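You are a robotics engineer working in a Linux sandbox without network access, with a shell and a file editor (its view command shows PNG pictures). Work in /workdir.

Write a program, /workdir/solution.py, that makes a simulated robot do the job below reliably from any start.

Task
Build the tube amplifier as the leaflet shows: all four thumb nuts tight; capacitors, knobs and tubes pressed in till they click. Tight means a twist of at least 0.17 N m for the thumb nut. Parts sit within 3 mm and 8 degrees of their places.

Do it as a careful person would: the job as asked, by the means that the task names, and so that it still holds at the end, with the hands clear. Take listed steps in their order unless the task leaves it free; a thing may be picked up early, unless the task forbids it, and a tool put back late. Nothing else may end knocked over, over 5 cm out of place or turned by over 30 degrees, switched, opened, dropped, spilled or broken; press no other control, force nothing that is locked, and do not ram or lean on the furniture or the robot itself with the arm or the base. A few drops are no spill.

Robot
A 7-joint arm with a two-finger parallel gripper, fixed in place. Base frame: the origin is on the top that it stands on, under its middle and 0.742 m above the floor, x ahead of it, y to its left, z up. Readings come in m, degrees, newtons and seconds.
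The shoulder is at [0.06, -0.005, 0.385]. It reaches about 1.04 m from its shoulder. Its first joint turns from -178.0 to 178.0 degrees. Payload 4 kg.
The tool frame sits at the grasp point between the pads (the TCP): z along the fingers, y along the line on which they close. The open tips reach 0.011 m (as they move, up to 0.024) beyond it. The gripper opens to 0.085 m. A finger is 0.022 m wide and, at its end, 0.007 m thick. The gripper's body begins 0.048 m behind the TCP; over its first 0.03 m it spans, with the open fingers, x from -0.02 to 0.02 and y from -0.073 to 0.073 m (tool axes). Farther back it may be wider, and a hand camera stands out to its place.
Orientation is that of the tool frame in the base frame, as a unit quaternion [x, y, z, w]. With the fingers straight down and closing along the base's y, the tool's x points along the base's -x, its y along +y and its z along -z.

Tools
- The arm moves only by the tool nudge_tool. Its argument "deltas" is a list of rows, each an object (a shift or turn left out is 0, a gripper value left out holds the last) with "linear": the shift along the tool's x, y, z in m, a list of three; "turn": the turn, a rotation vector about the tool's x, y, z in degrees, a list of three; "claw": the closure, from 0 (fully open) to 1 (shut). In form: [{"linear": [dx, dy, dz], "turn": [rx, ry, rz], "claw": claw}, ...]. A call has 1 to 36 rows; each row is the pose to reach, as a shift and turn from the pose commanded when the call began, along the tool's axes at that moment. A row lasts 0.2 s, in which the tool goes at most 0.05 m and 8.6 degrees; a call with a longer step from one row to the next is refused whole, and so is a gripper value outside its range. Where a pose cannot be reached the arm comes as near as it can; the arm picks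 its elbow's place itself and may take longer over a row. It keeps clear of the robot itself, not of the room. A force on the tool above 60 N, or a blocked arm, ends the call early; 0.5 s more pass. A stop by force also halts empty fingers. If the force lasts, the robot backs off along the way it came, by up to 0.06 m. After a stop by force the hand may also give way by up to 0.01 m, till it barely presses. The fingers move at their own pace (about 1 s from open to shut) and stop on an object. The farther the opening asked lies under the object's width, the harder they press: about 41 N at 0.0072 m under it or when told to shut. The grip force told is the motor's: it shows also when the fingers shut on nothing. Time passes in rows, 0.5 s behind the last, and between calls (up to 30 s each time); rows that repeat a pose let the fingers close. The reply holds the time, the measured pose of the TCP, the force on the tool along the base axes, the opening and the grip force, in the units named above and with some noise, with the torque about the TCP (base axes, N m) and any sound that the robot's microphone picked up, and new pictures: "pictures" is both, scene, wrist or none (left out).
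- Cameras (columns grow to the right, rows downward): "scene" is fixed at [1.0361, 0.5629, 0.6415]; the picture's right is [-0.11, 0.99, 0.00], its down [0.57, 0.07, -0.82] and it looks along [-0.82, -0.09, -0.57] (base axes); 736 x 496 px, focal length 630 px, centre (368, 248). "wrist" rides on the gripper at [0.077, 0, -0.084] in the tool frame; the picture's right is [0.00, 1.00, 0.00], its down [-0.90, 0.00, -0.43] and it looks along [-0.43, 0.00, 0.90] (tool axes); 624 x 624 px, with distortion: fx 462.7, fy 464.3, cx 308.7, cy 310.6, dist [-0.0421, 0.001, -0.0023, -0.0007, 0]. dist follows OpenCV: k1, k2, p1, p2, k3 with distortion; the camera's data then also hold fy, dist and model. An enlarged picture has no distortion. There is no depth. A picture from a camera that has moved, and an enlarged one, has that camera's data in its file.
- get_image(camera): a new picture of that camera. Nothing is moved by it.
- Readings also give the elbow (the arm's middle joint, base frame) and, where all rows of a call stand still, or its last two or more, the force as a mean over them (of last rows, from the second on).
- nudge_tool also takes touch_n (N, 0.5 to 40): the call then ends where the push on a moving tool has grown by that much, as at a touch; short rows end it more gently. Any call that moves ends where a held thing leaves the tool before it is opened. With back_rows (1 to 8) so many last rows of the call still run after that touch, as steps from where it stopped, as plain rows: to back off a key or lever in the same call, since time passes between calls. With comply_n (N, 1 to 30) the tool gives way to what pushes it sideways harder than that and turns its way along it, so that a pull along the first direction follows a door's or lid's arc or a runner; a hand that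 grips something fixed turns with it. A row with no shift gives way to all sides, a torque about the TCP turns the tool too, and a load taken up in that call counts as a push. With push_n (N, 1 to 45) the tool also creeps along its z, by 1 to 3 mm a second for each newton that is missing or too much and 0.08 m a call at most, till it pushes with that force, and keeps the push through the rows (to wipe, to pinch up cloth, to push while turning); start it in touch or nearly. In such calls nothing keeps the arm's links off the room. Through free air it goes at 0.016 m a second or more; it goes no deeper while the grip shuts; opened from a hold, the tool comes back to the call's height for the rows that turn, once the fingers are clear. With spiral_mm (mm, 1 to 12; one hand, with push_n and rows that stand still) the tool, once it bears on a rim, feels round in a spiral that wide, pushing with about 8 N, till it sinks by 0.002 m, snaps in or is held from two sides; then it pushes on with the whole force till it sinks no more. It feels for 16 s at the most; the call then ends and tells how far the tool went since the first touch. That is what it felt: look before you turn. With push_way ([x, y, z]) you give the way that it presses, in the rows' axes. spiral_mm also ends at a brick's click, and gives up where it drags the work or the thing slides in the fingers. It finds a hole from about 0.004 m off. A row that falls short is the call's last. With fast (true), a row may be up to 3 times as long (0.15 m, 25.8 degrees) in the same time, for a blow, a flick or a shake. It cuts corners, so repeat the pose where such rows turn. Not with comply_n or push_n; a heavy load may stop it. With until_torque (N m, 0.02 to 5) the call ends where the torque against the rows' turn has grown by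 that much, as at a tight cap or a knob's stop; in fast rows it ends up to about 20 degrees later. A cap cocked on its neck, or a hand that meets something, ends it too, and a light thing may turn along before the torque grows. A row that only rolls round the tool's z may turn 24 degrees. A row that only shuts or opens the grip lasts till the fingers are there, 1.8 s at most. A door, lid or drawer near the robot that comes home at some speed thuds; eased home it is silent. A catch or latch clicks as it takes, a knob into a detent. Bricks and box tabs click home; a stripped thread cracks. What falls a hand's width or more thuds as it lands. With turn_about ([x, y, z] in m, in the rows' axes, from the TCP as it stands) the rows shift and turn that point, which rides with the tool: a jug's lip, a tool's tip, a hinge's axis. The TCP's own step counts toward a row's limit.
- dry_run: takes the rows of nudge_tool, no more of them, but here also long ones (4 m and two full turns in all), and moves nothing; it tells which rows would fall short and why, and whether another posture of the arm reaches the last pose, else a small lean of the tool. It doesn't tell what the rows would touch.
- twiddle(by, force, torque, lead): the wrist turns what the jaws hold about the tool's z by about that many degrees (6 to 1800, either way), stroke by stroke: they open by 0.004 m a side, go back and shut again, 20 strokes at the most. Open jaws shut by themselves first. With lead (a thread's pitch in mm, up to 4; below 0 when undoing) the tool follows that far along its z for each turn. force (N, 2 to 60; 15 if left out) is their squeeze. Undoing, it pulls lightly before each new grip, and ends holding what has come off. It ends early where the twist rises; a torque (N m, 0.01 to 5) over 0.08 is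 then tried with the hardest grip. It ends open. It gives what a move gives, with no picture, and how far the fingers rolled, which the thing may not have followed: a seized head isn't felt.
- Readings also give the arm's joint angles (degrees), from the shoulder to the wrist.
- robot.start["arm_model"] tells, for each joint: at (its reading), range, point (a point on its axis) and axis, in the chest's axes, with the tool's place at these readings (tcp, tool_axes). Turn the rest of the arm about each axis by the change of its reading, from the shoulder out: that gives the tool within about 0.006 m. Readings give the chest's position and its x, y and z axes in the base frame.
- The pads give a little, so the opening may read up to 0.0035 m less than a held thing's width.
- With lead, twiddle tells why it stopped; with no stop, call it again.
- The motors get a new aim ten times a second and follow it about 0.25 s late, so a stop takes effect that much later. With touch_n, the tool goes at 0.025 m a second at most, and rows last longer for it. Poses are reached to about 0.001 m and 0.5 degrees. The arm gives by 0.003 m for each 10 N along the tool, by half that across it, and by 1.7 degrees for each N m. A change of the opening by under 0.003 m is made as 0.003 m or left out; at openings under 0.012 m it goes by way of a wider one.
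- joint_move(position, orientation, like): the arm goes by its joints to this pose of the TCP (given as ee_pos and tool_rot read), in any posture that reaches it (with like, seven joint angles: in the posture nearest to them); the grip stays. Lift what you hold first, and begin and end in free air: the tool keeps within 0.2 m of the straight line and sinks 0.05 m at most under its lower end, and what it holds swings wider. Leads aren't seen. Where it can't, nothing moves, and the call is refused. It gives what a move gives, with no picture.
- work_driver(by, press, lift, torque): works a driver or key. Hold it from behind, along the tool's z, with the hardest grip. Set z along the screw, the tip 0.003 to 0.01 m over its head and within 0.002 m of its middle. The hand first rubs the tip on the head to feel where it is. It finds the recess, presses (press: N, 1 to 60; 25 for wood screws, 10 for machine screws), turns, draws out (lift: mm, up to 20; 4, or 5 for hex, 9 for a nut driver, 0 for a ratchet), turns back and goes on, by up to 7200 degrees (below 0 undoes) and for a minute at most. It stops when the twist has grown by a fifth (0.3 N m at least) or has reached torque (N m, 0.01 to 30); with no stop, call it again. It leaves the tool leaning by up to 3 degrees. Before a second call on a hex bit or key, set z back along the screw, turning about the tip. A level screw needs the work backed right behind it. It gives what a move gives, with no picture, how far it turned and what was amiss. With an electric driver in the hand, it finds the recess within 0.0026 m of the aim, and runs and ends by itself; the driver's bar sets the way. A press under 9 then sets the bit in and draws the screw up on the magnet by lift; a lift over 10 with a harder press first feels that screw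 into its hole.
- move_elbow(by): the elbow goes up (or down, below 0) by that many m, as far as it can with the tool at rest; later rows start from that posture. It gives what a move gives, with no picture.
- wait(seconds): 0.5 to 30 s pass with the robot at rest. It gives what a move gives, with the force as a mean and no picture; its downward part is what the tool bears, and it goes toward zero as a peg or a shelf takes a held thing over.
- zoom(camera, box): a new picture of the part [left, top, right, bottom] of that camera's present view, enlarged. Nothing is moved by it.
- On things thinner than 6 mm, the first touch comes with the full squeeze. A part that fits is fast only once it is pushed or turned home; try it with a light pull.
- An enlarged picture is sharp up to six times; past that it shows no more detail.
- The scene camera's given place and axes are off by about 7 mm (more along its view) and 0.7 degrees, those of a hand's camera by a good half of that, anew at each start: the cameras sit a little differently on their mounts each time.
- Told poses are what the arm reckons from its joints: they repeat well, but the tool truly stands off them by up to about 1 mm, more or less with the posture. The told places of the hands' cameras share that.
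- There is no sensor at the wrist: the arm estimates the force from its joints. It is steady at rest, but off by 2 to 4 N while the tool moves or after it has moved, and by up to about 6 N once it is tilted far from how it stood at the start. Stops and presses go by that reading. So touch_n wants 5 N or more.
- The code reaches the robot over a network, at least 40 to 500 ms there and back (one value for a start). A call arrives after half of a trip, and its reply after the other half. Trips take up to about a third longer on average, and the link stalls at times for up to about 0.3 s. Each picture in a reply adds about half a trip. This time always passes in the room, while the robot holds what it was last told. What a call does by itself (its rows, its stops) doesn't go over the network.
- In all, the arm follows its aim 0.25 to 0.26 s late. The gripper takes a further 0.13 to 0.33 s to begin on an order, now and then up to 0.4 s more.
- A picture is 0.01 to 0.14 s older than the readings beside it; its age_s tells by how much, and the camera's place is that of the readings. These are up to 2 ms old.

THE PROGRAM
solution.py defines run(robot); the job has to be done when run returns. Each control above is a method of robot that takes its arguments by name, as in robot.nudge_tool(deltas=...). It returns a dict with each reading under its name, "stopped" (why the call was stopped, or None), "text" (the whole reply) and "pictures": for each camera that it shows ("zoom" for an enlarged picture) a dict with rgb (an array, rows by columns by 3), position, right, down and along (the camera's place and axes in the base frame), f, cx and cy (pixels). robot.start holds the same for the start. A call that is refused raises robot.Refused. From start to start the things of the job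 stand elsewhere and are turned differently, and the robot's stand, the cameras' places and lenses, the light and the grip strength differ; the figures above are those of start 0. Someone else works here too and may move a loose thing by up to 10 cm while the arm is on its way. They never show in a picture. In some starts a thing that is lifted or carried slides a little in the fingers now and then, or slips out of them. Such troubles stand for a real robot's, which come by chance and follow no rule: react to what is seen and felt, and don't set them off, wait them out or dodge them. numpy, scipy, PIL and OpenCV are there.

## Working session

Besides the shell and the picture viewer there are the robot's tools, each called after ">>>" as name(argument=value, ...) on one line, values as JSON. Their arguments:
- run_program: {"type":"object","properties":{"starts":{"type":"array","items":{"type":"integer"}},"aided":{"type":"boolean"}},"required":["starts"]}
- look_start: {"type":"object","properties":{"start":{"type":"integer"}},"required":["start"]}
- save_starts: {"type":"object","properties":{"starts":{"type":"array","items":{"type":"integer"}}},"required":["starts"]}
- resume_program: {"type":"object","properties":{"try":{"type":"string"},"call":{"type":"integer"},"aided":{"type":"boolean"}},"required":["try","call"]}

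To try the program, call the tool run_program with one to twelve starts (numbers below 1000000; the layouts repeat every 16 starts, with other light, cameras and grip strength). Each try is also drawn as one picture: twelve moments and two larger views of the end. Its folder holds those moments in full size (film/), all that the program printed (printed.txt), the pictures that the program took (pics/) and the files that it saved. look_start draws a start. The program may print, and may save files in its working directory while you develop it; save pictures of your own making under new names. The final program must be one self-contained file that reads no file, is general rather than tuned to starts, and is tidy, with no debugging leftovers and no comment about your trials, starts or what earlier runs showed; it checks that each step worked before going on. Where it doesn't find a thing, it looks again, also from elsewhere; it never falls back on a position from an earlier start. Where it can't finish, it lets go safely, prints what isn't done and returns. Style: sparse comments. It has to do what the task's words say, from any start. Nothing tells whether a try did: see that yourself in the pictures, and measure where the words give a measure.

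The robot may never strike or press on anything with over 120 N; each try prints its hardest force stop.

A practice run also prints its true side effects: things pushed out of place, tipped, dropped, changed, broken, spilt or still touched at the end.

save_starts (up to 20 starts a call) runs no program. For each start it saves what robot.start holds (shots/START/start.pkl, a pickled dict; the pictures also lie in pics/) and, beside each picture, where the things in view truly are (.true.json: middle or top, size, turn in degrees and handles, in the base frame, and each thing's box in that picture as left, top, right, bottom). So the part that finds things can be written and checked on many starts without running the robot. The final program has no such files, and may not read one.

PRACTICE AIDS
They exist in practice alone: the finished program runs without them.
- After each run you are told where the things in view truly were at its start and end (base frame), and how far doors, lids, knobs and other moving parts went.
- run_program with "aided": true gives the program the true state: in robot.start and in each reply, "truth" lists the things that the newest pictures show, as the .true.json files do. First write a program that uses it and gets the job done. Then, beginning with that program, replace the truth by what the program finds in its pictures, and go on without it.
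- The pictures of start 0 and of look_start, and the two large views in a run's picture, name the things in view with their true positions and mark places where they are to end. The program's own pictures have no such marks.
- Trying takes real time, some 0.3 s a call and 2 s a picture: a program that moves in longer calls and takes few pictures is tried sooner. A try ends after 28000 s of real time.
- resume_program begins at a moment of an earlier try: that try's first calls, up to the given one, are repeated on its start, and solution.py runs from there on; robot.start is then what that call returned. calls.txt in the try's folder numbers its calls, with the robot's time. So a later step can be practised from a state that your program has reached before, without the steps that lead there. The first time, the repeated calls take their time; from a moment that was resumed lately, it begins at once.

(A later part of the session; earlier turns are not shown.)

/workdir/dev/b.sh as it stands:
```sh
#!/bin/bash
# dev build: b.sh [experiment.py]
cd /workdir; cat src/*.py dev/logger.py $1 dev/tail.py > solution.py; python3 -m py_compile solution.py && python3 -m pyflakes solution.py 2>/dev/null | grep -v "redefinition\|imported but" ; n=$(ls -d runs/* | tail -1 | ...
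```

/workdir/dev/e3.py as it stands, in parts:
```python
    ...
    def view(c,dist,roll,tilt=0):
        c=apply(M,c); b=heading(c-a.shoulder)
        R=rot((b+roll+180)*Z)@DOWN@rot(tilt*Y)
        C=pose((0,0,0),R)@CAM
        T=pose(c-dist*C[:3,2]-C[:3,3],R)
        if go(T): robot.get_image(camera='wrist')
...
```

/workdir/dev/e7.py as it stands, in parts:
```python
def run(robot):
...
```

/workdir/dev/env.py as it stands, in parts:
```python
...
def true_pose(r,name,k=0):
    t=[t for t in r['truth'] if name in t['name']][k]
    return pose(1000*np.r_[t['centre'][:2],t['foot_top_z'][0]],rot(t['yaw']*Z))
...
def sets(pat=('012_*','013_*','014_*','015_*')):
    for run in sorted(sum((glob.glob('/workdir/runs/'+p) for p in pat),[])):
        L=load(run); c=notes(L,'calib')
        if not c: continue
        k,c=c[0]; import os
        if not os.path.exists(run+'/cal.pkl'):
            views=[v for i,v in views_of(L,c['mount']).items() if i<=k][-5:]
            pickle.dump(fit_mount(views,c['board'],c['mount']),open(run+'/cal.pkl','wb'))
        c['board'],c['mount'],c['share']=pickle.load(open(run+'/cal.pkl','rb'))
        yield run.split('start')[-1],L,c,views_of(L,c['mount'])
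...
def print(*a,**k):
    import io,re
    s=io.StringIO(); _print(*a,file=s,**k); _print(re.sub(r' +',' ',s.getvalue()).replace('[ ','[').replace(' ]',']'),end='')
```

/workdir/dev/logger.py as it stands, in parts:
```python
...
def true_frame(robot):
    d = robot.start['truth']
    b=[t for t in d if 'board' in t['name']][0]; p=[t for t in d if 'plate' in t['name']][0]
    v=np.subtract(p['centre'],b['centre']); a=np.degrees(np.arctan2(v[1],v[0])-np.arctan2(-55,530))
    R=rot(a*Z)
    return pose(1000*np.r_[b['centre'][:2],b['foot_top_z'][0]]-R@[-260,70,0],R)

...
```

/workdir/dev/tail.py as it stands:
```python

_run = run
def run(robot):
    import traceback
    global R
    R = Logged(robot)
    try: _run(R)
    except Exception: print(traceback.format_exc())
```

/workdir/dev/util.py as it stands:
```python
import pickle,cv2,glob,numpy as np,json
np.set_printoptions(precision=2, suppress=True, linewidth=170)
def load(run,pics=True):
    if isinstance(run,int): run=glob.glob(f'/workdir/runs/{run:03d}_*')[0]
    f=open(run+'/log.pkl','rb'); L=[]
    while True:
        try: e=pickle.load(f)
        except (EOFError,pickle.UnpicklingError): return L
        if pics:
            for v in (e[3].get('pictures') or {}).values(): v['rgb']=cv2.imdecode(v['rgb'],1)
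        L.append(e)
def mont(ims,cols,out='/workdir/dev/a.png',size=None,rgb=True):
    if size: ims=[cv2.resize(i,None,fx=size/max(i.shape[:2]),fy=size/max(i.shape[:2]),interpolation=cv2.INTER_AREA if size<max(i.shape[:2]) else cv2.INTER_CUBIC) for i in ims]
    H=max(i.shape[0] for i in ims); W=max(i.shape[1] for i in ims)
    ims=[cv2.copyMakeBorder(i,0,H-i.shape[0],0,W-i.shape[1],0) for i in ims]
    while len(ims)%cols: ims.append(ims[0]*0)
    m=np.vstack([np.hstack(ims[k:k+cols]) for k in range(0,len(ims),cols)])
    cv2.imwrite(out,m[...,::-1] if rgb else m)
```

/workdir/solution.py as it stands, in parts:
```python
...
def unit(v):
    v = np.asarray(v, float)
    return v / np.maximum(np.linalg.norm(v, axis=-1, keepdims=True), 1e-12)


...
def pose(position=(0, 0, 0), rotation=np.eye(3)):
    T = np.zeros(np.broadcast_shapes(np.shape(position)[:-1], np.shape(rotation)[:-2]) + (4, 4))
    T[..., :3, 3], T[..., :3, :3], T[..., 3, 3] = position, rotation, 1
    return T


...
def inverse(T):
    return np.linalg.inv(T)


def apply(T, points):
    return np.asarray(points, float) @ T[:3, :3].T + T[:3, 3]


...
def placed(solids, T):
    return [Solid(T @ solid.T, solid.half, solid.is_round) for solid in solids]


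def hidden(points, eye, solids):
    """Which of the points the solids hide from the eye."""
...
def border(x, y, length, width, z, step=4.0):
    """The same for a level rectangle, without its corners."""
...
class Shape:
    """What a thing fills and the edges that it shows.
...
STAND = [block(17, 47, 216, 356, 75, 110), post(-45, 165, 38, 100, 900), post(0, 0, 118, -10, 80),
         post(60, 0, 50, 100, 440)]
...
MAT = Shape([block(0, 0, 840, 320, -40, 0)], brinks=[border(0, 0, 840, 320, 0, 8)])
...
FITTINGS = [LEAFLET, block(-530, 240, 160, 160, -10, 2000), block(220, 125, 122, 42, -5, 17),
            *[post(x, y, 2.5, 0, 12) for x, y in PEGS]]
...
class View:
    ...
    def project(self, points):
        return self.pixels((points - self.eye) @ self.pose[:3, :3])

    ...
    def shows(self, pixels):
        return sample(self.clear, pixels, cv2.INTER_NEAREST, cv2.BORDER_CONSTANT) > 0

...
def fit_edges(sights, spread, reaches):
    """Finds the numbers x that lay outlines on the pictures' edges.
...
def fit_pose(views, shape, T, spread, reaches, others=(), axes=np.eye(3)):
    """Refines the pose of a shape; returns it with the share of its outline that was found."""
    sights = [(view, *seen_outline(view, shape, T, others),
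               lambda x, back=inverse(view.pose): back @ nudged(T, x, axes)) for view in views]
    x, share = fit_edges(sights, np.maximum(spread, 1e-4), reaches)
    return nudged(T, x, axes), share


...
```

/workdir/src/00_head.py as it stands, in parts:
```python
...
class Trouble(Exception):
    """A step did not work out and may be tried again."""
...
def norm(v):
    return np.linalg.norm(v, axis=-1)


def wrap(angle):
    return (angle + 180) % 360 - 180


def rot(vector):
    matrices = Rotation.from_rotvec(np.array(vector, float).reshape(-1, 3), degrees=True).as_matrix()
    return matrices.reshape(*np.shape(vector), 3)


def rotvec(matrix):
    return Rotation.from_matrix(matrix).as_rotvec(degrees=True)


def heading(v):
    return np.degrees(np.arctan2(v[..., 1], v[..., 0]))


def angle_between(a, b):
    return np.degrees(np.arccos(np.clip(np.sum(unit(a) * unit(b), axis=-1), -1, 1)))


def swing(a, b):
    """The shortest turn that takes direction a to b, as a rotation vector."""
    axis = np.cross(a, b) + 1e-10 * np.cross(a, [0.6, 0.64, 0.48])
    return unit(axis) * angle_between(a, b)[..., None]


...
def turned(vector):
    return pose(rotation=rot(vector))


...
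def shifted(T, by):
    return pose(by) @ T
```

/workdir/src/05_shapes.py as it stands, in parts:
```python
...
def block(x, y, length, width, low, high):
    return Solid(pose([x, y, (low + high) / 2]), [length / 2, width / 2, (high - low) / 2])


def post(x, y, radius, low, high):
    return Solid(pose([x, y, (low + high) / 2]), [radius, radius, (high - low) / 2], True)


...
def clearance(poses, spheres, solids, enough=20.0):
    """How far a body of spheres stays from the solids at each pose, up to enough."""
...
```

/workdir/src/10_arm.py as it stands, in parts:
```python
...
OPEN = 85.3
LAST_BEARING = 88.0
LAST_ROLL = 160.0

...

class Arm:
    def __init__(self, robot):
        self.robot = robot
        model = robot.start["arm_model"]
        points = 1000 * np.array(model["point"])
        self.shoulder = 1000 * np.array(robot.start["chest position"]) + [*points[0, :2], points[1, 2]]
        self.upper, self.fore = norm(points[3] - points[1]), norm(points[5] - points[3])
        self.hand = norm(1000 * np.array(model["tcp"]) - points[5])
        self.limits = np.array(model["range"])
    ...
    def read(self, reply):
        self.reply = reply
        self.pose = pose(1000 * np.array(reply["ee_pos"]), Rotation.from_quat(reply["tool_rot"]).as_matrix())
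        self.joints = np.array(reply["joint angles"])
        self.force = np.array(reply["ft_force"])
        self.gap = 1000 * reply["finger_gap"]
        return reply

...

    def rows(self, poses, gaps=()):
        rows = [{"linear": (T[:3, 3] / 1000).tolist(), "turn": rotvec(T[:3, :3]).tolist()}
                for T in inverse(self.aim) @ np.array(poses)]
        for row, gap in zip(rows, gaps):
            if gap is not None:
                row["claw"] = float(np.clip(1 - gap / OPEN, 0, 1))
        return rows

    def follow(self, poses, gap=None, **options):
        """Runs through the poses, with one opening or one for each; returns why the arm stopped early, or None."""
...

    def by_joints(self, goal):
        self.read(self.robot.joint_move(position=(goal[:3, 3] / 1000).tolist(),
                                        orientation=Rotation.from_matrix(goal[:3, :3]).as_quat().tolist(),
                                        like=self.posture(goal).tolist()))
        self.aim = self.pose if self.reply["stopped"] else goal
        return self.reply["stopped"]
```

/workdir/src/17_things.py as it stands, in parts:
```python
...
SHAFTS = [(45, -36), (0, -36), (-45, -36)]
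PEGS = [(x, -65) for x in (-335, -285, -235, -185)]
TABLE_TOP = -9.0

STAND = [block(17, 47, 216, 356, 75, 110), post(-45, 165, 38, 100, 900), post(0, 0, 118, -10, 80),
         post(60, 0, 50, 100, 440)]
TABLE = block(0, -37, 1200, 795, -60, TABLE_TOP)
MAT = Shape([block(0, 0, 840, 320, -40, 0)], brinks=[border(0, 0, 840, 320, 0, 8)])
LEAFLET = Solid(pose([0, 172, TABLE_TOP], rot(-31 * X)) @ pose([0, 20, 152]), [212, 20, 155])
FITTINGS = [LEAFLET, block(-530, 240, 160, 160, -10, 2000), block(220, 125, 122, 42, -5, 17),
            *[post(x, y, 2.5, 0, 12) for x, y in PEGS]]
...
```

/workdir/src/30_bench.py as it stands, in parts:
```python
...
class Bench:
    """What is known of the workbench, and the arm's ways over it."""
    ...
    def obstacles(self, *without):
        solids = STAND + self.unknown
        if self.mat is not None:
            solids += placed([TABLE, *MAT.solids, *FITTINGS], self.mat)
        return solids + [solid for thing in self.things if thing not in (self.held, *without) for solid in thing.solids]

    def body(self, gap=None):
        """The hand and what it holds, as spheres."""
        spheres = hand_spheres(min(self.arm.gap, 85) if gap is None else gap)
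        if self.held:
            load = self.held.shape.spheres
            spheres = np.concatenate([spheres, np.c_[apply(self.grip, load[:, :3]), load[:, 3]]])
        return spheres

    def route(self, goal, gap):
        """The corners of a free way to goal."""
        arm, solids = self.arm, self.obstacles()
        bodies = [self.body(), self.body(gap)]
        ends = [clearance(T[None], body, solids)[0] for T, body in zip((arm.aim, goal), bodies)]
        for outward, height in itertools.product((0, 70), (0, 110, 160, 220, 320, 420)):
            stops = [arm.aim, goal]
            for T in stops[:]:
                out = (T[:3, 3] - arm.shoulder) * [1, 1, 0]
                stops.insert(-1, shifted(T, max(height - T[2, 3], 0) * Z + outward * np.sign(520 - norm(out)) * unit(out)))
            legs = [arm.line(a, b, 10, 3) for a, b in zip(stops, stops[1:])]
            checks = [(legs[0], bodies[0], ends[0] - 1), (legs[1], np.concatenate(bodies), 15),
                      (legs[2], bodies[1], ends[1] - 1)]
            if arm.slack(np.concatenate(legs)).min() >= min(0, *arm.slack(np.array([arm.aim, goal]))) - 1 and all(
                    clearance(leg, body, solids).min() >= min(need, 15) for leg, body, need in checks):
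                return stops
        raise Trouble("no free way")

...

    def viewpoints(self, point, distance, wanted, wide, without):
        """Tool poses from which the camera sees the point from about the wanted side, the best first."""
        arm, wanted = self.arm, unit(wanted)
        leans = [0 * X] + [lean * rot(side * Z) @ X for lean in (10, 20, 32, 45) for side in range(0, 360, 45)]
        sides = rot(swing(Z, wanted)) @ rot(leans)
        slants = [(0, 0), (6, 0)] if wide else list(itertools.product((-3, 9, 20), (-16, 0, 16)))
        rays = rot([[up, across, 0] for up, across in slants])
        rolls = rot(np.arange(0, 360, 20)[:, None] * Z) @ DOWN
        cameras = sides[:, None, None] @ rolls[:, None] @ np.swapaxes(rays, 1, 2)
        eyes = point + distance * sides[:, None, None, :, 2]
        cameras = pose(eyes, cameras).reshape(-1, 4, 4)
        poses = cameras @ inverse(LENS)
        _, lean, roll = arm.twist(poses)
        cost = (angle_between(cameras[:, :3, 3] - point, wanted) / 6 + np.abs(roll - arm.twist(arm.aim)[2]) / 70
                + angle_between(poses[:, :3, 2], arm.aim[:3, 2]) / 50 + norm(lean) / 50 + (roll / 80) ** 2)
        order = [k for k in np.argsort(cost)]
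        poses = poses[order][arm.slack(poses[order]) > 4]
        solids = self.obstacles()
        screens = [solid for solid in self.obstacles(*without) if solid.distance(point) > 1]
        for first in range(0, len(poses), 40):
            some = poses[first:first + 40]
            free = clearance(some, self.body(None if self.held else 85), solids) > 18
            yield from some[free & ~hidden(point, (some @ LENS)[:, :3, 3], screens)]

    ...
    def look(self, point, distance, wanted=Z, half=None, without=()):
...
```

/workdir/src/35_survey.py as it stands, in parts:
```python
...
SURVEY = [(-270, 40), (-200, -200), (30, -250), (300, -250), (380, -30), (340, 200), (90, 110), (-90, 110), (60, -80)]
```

```bash
cd /workdir
cat >> dev/env.py <<'E'
def wire(view,solids,img,k=1,col=(255,0,0)):
    for s in solids:
        if s.is_round:
            a=np.linspace(0,2*np.pi,25); lines=[np.c_[np.cos(a),np.sin(a),0*a+z] for z in (-1,1)]+[np.linspace([np.cos(t),np.sin(t),-1],[np.cos(t),np.sin(t),1],30) for t in a[::3]]*(s.half[2]>100)
        else:
            C=np.array(list(itertools.product((-1,1),repeat=3))); lines=[np.linspace(a,b,12) for a in C for b in C if (b-a).sum()==2 and np.abs(b-a).sum()==2]
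        for l in lines:
            P=apply(s.T,l*s.half); P=P[(P-view.eye)@view.pose[:3,2]>30]
            if len(P)>1: cv2.polylines(img,[(((view.project(P)+.5)*k-.5)*16).astype(np.int32)],False,col,1,cv2.LINE_AA,4)
    return img
E
cat > dev/t.py <<'E'
from env import *
D=[]
for n,L,c,V in sets(('013_start4[25679]','012*','013_start11')):
    M=c['M'].copy(); M[2,3]=c['board'][2,3]
    S=[v for v in V.values() if v.focal[0]<500 and v.eye[2]<500]
    T,s=fit_pose(S,Shape([],brinks=[border(220,125,120,40,18)]),M,[5,5,0,0,0,0],[3,2,1])
    D.append((M,list(V.values())))
def line(name,a,b,base=False,re=(8,6,4,3,2,1.5),occ=()):
    p=np.linspace(a,b,30); t=0*p+unit(np.subtract(b,a)); sights=[]
    for M,S in D:
        F=np.eye(4) if base else M
        for v in S:
            w=apply(F,p); ok=v.shows(v.project(w))&~hidden(w,v.eye,placed(occ,M))
            sights.append((v,p[ok],t[ok],lambda x,B=inverse(v.pose)@F:B@pose(x)))
    x,s=fit_edges(sights,[20,20,20],re); print(name,(a+x).round(1),round(s,2),sum(len(q[1]) for q in sights))
line('plat +x top',[125,60,110],[125,210,110],1); line('plat +y top',[0,225,110],[110,225,110],1)
line('mat front',[-150,-160,0],[400,-160,0]); line('mat back',[230,160,0],[400,160,0]);line('mat back',[-400,160,0],[-230,160,0]); line('mat +x',[420,-150,0],[420,150,0]); line('mat -x',[-420,-50,0],[-420,150,0])
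r=(3,2,1.5,1)
line('holder f',[165,104,17],[275,104,17],re=r);line('holder b',[165,146,17],[275,146,17],re=r);line('holder l',[159,108,17],[159,142,17],re=r);line('holder r',[281,108,17],[281,142,17],re=r)
line('table f',[0,-435,-9],[400,-435,-9]);line('table b',[300,360,-9],[500,360,-9]);line('table r',[600,-200,-9],[600,200,-9])
ims=[]
for M,S in D[:3]:
    for k in (7,8,13) if len(ims)<3 else (7,8,12):
        v=S[k+1]; ims.append(wire(v,STAND+placed(FITTINGS+MAT.solids,M),(255*(v.rgb/255)**.7).astype('u1')))
mont([ims[i] for i in (1,2,4,5,6,7)],3,size=600)
E
python3 dev/t.py
```

```text
plat +x top [128.3 60. 113.7] 0.43 565
plat +y top [-0. 215.8 101.2] 0.57 606
mat front [-150. -155.3 -0.7] 0.4 1482
mat back [230. 170.2 -1.3] 0.64 1061
mat back [-400. 169.6 -0.7] 0.74 1955
mat +x [419.8 -150. -0.4] 0.62 724
mat -x [-420.2 -50. -1.6] 0.65 1410
holder f [165. 105.1 12.4] 0.57 1422
holder b [165. 145.3 13.] 0.6 1360
holder l [159.9 108. 12.7] 0.62 1663
holder r [280.5 108. 12.5] 0.6 1256
table f [0. -407.5 32.4] 0.45 447
table b [300. 355.6 -2.9] 0.38 249
table r [602.8 -200. -7.7] 0.6 260Traceback (most recent call last):
  File "/workdir/dev/t.py", line 24, in <module>
    v=S[k+1]; ims.append(wire(v,STAND+placed(FITTINGS+MAT.solids,M),(255*(v.rgb/255)**.7).astype('u1')))
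                         ~~~~^^^^^^^^^^^^^^^^^^^^^^^^^^^^^^^^^^^^^^^^^^^^^^^^^^^^^^^^^^^^^^^^^^^^^^^^^^
  File "/workdir/dev/env.py", line 41, in wire
    a=np.linspace(0,2*np.pi,25); lines=[np.c_[np.cos(a),np.sin(a),0*a+z] for z in (-1,1)]+[np.linspace([np.cos(t),np.sin(t),-1],[np.cos(t),np.sin(t),1],30) for t in a[::3]]*(s.half[2]>100)
                                                                                          ~~~~~~~~~~~~~~~~~~~~~~~~~~~~~~~~~~~~~~~~~~~~~~~~~~~~~~~~~~~~~~~~~~~~~~~~~~~~~~~~~~^^~~~~~~~~~~~~~~
TypeError: can't multiply sequence by non-int of type 'numpy.bool'
```

View /workdir/dev/a.png

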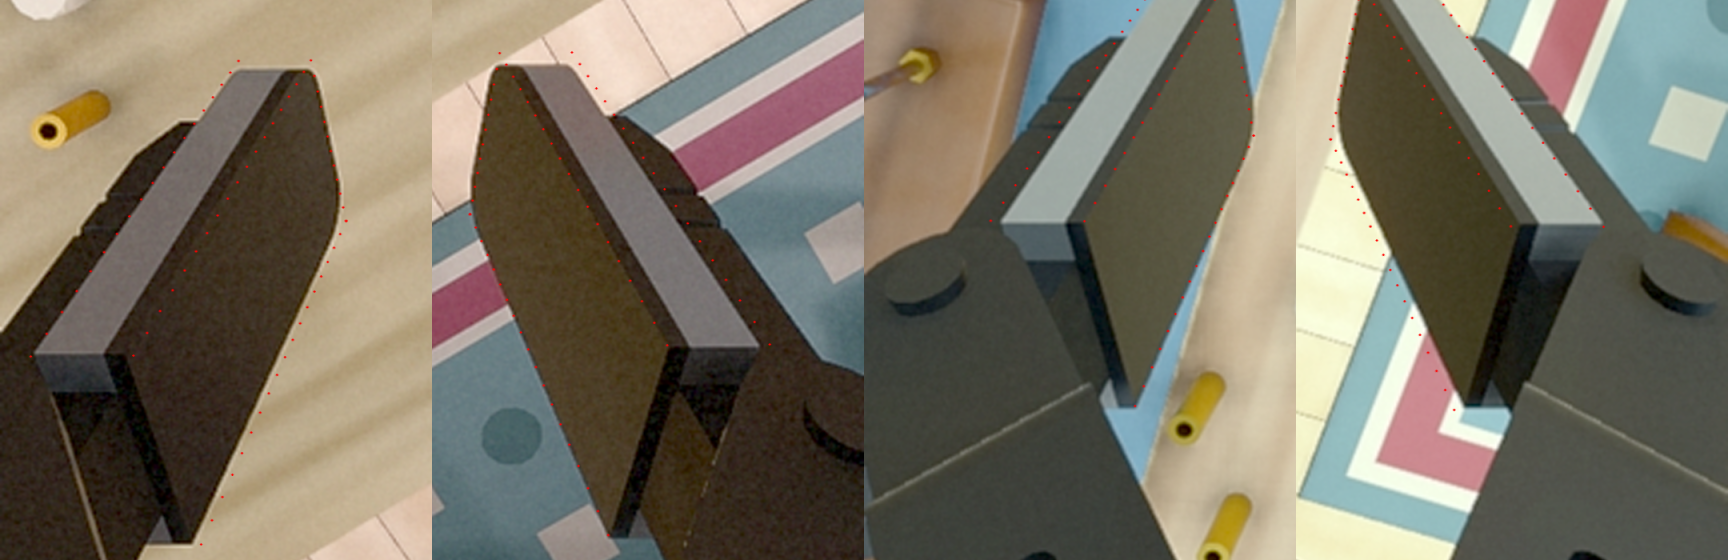

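```bash
cd /workdir; sed -i 's/\*(s.half\[2\]>100)/*int(s.half[2]>100)/' dev/env.py; sed -i 's/R@\[-260,70,0\]/R@[-260,60,0]/' dev/logger.py
python3 - <<'E'
s=open('dev/env.py').read()
s=s.replace("        c['board'],c['mount'],c['share']=","        if run.split('/')[-1]<'014': c['M']=c['M']@pose([0,10,0])\n        c['board'],c['mount'],c['share']=")
open('dev/env.py','w').write(s)
s=open('src/17_things.py').read()
s=s.replace("(x, -65)","(x, -75)").replace("block(0, -37, 1200, 795","block(0, -50, 1200, 800").replace("[0, 172, TABLE_TOP]","[0, 162, TABLE_TOP]").replace("block(-530, 240,","block(-530, 230,").replace("block(220, 125, 122, 42, -5, 17)","block(220, 115, 120, 40, -5, 13)")
s=s.replace("block(17, 47, 216, 356, 75, 110)","block(17, 47, 226, 336, 70, 101)")
open('src/17_things.py','w').write(s)
s=open('dev/t.py').read()
a=s.index("line('plat +x"); b=s.index("ims=[]")
s=s[:a]+'''r=(4,3,2,1.5,1)
line('plat +x top',[130,60,101],[130,200,101],1); line('plat +y top',[0,216,101],[110,216,101],1,r)
line('mat front',[-150,-160,0],[400,-160,0],re=r)
line('table f',[0,-450,-9],[400,-450,-9]);line('table b',[300,350,-9],[500,350,-9])
'''+s[b:]
open('dev/t.py','w').write(s)
E
python3 dev/t.py
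```

```text
plat +x top [120.5 60. 67.2] 0.78 591
plat +y top [0. 215.8 101.2] 0.53 636
mat front [-150. -159.5 -0.7] 0.59 1502
table f [0. -455.8 -16.3] 0.27 430
table b [300. 345.6 -2.9] 0.38 249
```

View /workdir/dev/a.png

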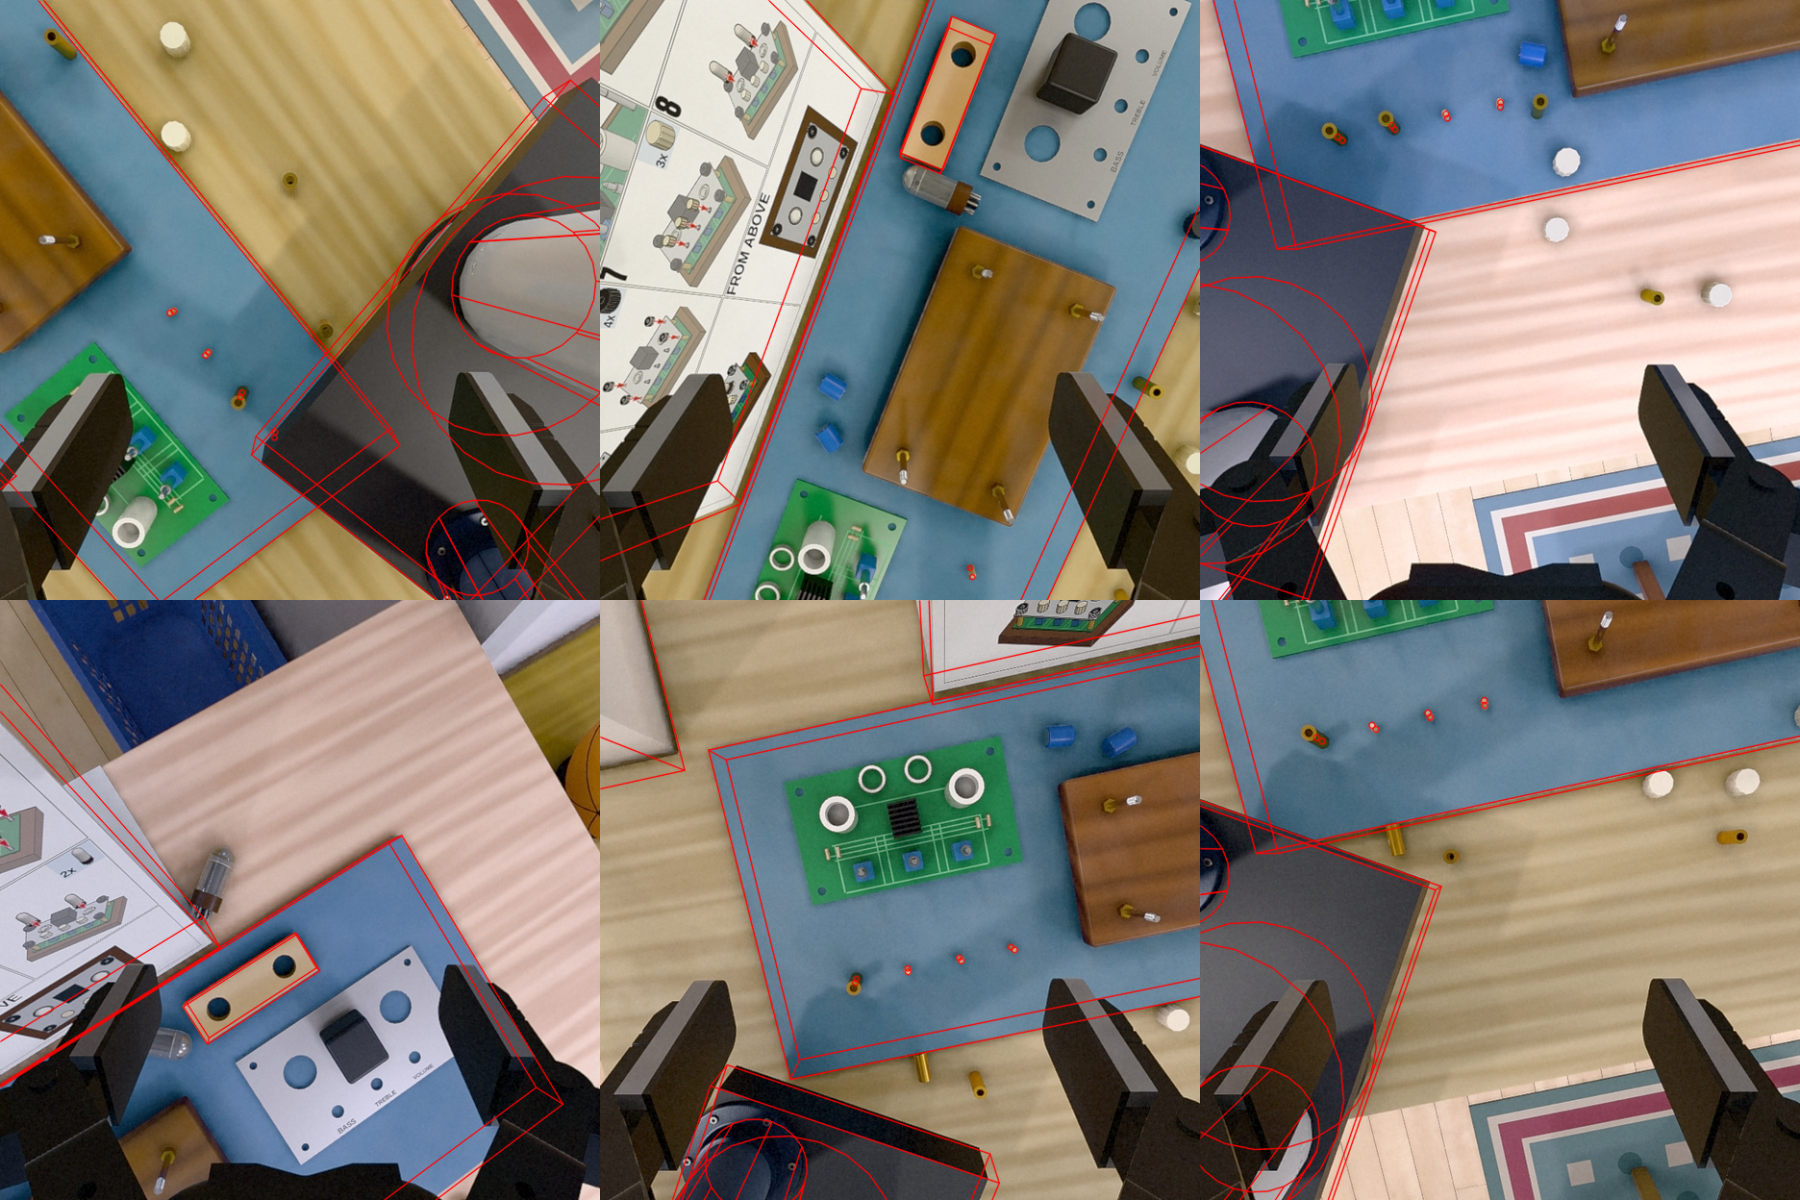

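```bash
cd /workdir; python3 - <<'E'
s=open('src/10_arm.py').read()
a=s.index("class Arm:"); b=s.index("    def rows(")
s=s[:a]+'''def strain(q):
    """How awkward joint angles are; 100 or more where they are not to be used."""
    outside = np.any((q < JOINT_SPAN[0]) | (q > JOINT_SPAN[1]), axis=-1)
    return (100 * outside + (q[..., 2] / 60) ** 2 + (q[..., 4] / 60) ** 2 + (q[..., 6] / 130) ** 4
            + (np.maximum(26 - q[..., 3], 0) / 10) ** 2 + (np.maximum(q[..., 3] - 136, 0) / 6) ** 2)


class Arm:
    def __init__(self, robot):
        self.robot = robot
        model, chest = robot.start["arm_model"], 1000 * np.array(robot.start["chest position"])
        self.pivots, self.axes, self.zero = 1000 * np.array(model["point"]) + chest, unit(model["axis"]), model["at"]
        self.tool = pose(1000 * np.array(model["tcp"]) + chest, np.transpose(model["tool_axes"]))
        self.shoulder = np.r_[self.pivots[0, :2], self.pivots[1, 2]]
        self.upper, self.fore, self.hand = norm(np.diff([*self.pivots[1::2], self.tool[:3, 3]], axis=0))
        self.read(robot.start)
        self.aim = self.pose

    def read(self, reply):
        self.reply = reply
        self.pose = pose(1000 * np.array(reply["ee_pos"]), Rotation.from_quat(reply["tool_rot"]).as_matrix())
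        self.joints = np.array(reply["joint angles"])
        self.force = np.array(reply["ft_force"])
        self.gap = min(1000 * reply["finger_gap"], OPEN)
        return reply

    def links(self, q):
        """The tool's pose and the joints' pivots and axes at these joint angles."""
        turns = pose(self.pivots) @ turned(self.axes * (q - self.zero)[:, None]) @ pose(-self.pivots)
        frames = np.array(list(itertools.accumulate(turns, np.matmul)))
        pivots, axes = (np.einsum("nij,nj->ni", frames[:, :3, :3], v) for v in (self.pivots, self.axes))
        return frames[-1] @ self.tool, pivots + frames[:, :3, 3], axes

    def track(self, q, poses):
        """The joint angles that the arm will take as it follows the poses from q."""
        found = []
        for goal in poses:
            for _ in range(2):
                T, pivots, axes = self.links(q)
                J = np.r_[np.cross(axes, T[:3, 3] - pivots).T / 1000, axes.T]
                miss = np.r_[np.degrees((goal - T)[:3, 3] / 1000), rotvec(goal[:3, :3] @ T[:3, :3].T)]
                q = q + J.T @ np.linalg.solve(J @ J.T + 1e-5 * np.eye(6), miss)
            found.append(q)
        return np.array(found)

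    def posture(self, poses):
        """The least awkward joint angles for these poses."""
        R = poses[..., None, :3, :3]
        wrist = poses[..., None, :3, 3] - self.hand * R[..., 2] - self.shoulder
        q1 = np.minimum(heading(wrist) + np.arange(-36, 37, 12), JOINT_SPAN[1, 0] - 6)
        ahead = np.sum(wrist * rot(q1[..., None] * Z)[..., 0], axis=-1)
        near = (norm(wrist) ** 2 + self.upper ** 2 - self.fore ** 2) / (2 * self.upper * np.hypot(ahead, wrist[..., 2]))
        q2 = np.degrees(np.arctan2(ahead, wrist[..., 2]) - np.arccos(np.clip(near, -1, 1)))
        upper = rot(q1[..., None] * Z) @ rot(q2[..., None] * Y)
        fore = np.sum(upper * wrist[..., None], axis=-2) - self.upper * Z
        q3, q4 = -heading(fore), np.where(near < 1, angle_between(fore, Z), 0)
        M = np.swapaxes(upper @ rot(-q3[..., None] * Z) @ rot(q4[..., None] * Y), -1, -2) @ R * [-1, -1, 1]
        side = np.where(M[..., 0, 2:] < 0, -1, 1)
        q5, q6 = -heading(side * M[..., 2]), side[..., 0] * angle_between(M[..., 2], Z)
        q = np.stack([q1, q2, q3, q4, q5, q6, -heading(side * M[..., 2, :] * [-1, 1, 1])], -1)
        return np.take_along_axis(q, strain(q).argmin(-1)[..., None, None], -2)[..., 0, :]

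    def twist(self, T):
        """A pose as bearing of the wrist, lean of the tool and its roll from 'camera outward'."""
        bearing = heading(T[..., :3, 3] - self.hand * T[..., :3, 2] - self.shoulder)
        lean = swing(-Z, T[..., :3, 2])
        return bearing, lean, wrap(heading((rot(-lean) @ T[..., :3, :3])[..., 0]) - bearing)

    def line(self, start, goal, step=40.0, turn=8.0):
        """Poses on the straight way to goal that roll the way round which the last joint allows."""
        (b0, lean0, roll0), (b1, lean1, roll1) = self.twist(start), self.twist(goal)
        spin = wrap(b1 - b0) + roll1 - roll0
        if abs(wrap(spin)) < 20:
            spin = wrap(spin)
        shift = goal[:3, 3] - start[:3, 3]
        level = rot(-lean0) @ start[:3, :3]
        for count in itertools.count(max(1, int(np.ceil(max(norm(shift) / step, abs(spin) / turn))))):
            s = np.arange(count + 1)[:, None] / count
            R = rot(lean0 + s * (lean1 - lean0)) @ rot(s * spin * Z) @ level
            if norm(rotvec(np.swapaxes(R[:-1], 1, 2) @ R[1:])).max() <= turn + 0.1:
                return pose(start[:3, 3] + s * shift, R)[1:]

'''+s[b:]
s=s.replace("LAST_BEARING = 88.0\nLAST_ROLL = 160.0","JOINT_SPAN = np.array([[-70, -20, -75, 10, -125, -113, -166], [99, 100, 75, 144, 125, 113, 166]])")
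s=s.replace("def by_joints(self, goal):","def by_joints(self, goal, like):").replace("like=self.posture(goal).tolist()","like=like.tolist()")
open('src/10_arm.py','w').write(s)

s=open('src/00_head.py').read()
a=s.index("def rot(vector)"); b=s.index("def rotvec")
s=s[:a]+'''def rot(vector):
    """The matrix of a rotation vector."""
    angle = np.radians(norm(vector))[..., None, None]
    K = np.cross(np.eye(3), unit(vector)[..., None, :])
    return np.eye(3) + np.sin(angle) * K + (1 - np.cos(angle)) * (K @ K)


'''+s[b:]
open('src/00_head.py','w').write(s)

s=open('src/17_things.py').read()
s=s.replace("block(17, 47, 226, 336, 70, 101), post(-45, 165, 38, 100, 900), post(0, 0, 118, -10, 80)","block(15, 45, 210, 340, 67, 101), post(-45, 160, 38, 100, 900), post(0, 0, 118, -10, 70)")
s=s.replace("[0, 162, TABLE_TOP]","[0, 166, TABLE_TOP]").replace("FITTINGS = [LEAFLET, ","FITTINGS = [LEAFLET, block(0, 270, 424, 200, -20, -7), block(0, 340, 424, 50, -9, 220),\n            ")
open('src/17_things.py','w').write(s)

s=open('src/30_bench.py').read()
a=s.index("    def route("); b=s.index("    def viewpoints")
s=s[:a]+'''    def routes(self, goal, gap):
        """Ways to goal, as the poses to rise to and to sink from, whose first and last legs are free."""
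        arm, solids = self.arm, self.obstacles()
        for outward, height in itertools.product((0, 70), (0, 110, 160, 220, 320, 420)):
            stops = []
            for T, body in ((arm.aim, self.body()), (goal, self.body(gap))):
                out = (T[:3, 3] - arm.shoulder) * [1, 1, 0]
                top = shifted(T, max(height - T[2, 3], 0) * Z + outward * np.sign(520 - norm(out)) * unit(out))
                room = clearance(np.array([T, *arm.line(T, top, 10)]), body, solids, 15)
                if room.min() >= room[0] - 1:
                    stops.append(top)
            if len(stops) == 2:
                yield stops

    def travel(self, goal, gap=None, beyond=None):
        """Goes to goal through free air, into a posture from which the arm can go on to beyond."""
        arm, solids = self.arm, self.obstacles()
        beyond = goal if beyond is None else beyond
        body, ideal = np.concatenate([self.body(), self.body(gap)]), arm.posture(beyond)

        def path(*stops):
            return np.concatenate([arm.line(a, b, 12, 4) for a, b in zip(stops, stops[1:])])

        def usable(q):
            return np.all((q > np.minimum(JOINT_SPAN[0], q[0] - 3)) & (q < np.maximum(JOINT_SPAN[1], q[0] + 3)))

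        for rise, sink in self.routes(goal, gap):
            if clearance(path(rise, sink), body, solids, 15).min() >= 15:
                q = arm.track(arm.joints, path(arm.aim, rise, sink, goal, beyond))
                if usable(q) and strain(q[-1]) < min(strain(ideal) + 1, 100):
                    print('  travel', q[-1].round(), end=' ')  #D
                    return self.glide([rise, sink, goal], gap)
        for rise, sink in self.routes(goal, gap):
            up, down = arm.track(arm.joints, path(arm.aim, rise)), arm.track(ideal, path(beyond, goal, sink))
            swept = np.array([arm.links(q)[0] for q in np.linspace(up[-1], down[-1], 50)])
            if usable(up) and strain(down).max() < 100 and clearance(swept, body, solids, 40).min() >= 40:
                print('  JOINTS', ideal.round(), end=' ')  #D
                self.glide([rise])
                try:
                    if arm.by_joints(sink, down[-1]):
                        raise Trouble("the arm was stopped on its way")
                except self.robot.Refused:
                    raise Trouble("the arm found no way") from None
                return self.glide([sink, sink, goal], gap)
        raise Trouble("there is no free way")

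    def glide(self, stops, gap=None):
        """Runs straight from stop to stop; the fingers move between the first two."""
        arm, poses, gaps = self.arm, [], []
        for k, (a, b) in enumerate(zip([arm.aim, *stops], stops)):
            leg = [] if np.allclose(a, b) else [a] * bool(poses) + list(arm.line(a, b))
            if k == 1 and gap is not None and abs(gap - arm.gap) > 2:
                leg += [b] * int(3 + abs(gap - arm.gap) / 17 - len(leg))
            poses += leg
            gaps += [gap if k else None] * len(leg)
        stopped = arm.follow(poses, gaps)
        print('->', arm.joints.round(), round(arm.reply['time']), stopped or '')  #D
        if stopped:
            print(arm.reply['text'])  #D
            raise Trouble(f"the arm stopped on its way ({stopped})")

'''+s[b:]
a=s.index("        _, lean, roll = arm.twist(poses)"); b=s.index("        solids = self.obstacles()\n        screens")
s=s[:a]+'''        q = arm.posture(poses)
        cost = (angle_between(cameras[:, :3, 3] - point, wanted) / 6 + norm(q - arm.joints) / 80 + 1.5 * strain(q)
                + angle_between(poses[:, :3, 2], -Z) / 60)
        poses = poses[np.argsort(cost)[:np.sum(cost < 100)]]
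'''+s[b:]
s=s.replace("min(self.arm.gap, 85)","self.arm.gap").replace("else 85","else OPEN")
open('src/30_bench.py','w').write(s)
E
cat > dev/fake.py <<'E'
# kinematic stand-in for the robot, to shake out bugs offline
from env import *
exec(open('/workdir/dev/logger.py').read().split('_out =')[0])
class Fake:
    class Refused(Exception): pass
    def __init__(s,n):
        s.start=pickle.load(open(f'/workdir/shots/{n}/start.pkl','rb')); s.r=dict(s.start); s.a=Arm(s); s.jm=0
        s.start['truth']=json.load(open(f'/workdir/shots/{n}/pics/000_scene.true.json'))['things']
    def put(s,T,q,dt):
        r=s.r=dict(s.r); r.update({'ee_pos':T[:3,3]/1000,'tool_rot':Rotation.from_matrix(T[:3,:3]).as_quat(),'joint angles':q,'time':r['time']+dt,'stopped':None,'text':''}); s.a.read(r); return r
    def nudge_tool(s,deltas,**k):
        P=[s.a.pose@pose(1000*np.array(d['linear']),rot(d['turn'])) for d in deltas]
        for a,b in zip([s.a.pose]+P,P): assert norm((a-b)[:3,3])<50 and norm(rotvec(a[:3,:3].T@b[:3,:3]))<8.6
        r=s.put(P[-1],s.a.track(s.a.joints,np.repeat(P,2,0))[-1],.7+.2*len(P))
        if 'claw' in deltas[-1]: r['finger_gap']=.0853*(1-deltas[-1]['claw'])
        return r
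    def joint_move(s,position,orientation,like):
        s.jm+=1
        return s.put(pose(1000*np.array(position),Rotation.from_quat(orientation).as_matrix()),np.array(like),1+np.abs(like-s.a.joints).max()/21)
E
cat > dev/t.py <<'E'
from fake import *
import time,env
env.print=lambda *a,**k:0
for n in range(16):
    r=Fake(n); b=Bench(r); b.mat=true_frame(r); b.picture=lambda *a:None; t=time.time(); fails=0
    T=true_pose(r.start,'board'); e=0
    todo=[(apply(b.mat,[0,0,0]),640)]+[(T[:3,3],d,b.mat[:3,:3]@rot(s*Z)@rot(l*Y)@Z) for l,s,d in ((0, 0, 260), (28, -110, 300), (25, -10, 270), (20, 60, 300), (25, 180, 260))]+[(apply(b.mat,[*s,0]),400) for s in SURVEY]
    for t_ in r.start['truth'][3:]:
        c=1000*np.array(t_['centre']); side=np.cross(Z,unit((c-b.arm.shoulder)*[1,1,0]))
        todo+=[(c,250,Z+.5*k*side,40) for k in (1,-1)]
    for a in todo:
        try: b.look(*a)
        except Trouble: fails+=1
        e=max(e,norm((b.arm.links(b.arm.posture(b.arm.pose))[0]-b.arm.pose)[:3,3]))
    print(n,len(todo),'fails',fails,'jm',r.jm,'sim',round(r.r['time']),'cpu',round(time.time()-t,1),round(e),end=' | ')
E
python3 dev/t.py
```

```text
0 41 fails 0 jm 0 sim 106 cpu 3.4 11 | 1 41 fails 0 jm 1 sim 101 cpu 3.3 11 | 2 41 fails 0 jm 0 sim 112 cpu 3.4 7 | 3 41 fails 0 jm 1 sim 108 cpu 3.5 11 | 4 41 fails 0 jm 0 sim 113 cpu 3.6 7 | 5 41 fails 0 jm 0 sim 98 cpu 3.2 11 | 6 41 fails 0 jm 0 sim 102 cpu 3.1 7 | 7 41 fails 0 jm 1 sim 126 cpu 3.6 7 | 8 41 fails 0 jm 0 sim 108 cpu 3.0 7 | 9 41 fails 0 jm 1 sim 109 cpu 3.5 7 | 10 41 fails 0 jm 1 sim 106 cpu 3.6 11 | 11 41 fails 0 jm 1 sim 113 cpu 3.5 7 | 12 41 fails 0 jm 1 sim 100 cpu 3.4 7 | 13 41 fails 0 jm 0 sim 100 cpu 3.3 11 | 14 41 fails 0 jm 0 sim 101 cpu 3.2 10 | 15 41 fails 0 jm 0 sim 101 cpu 3.1 10 | 
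```

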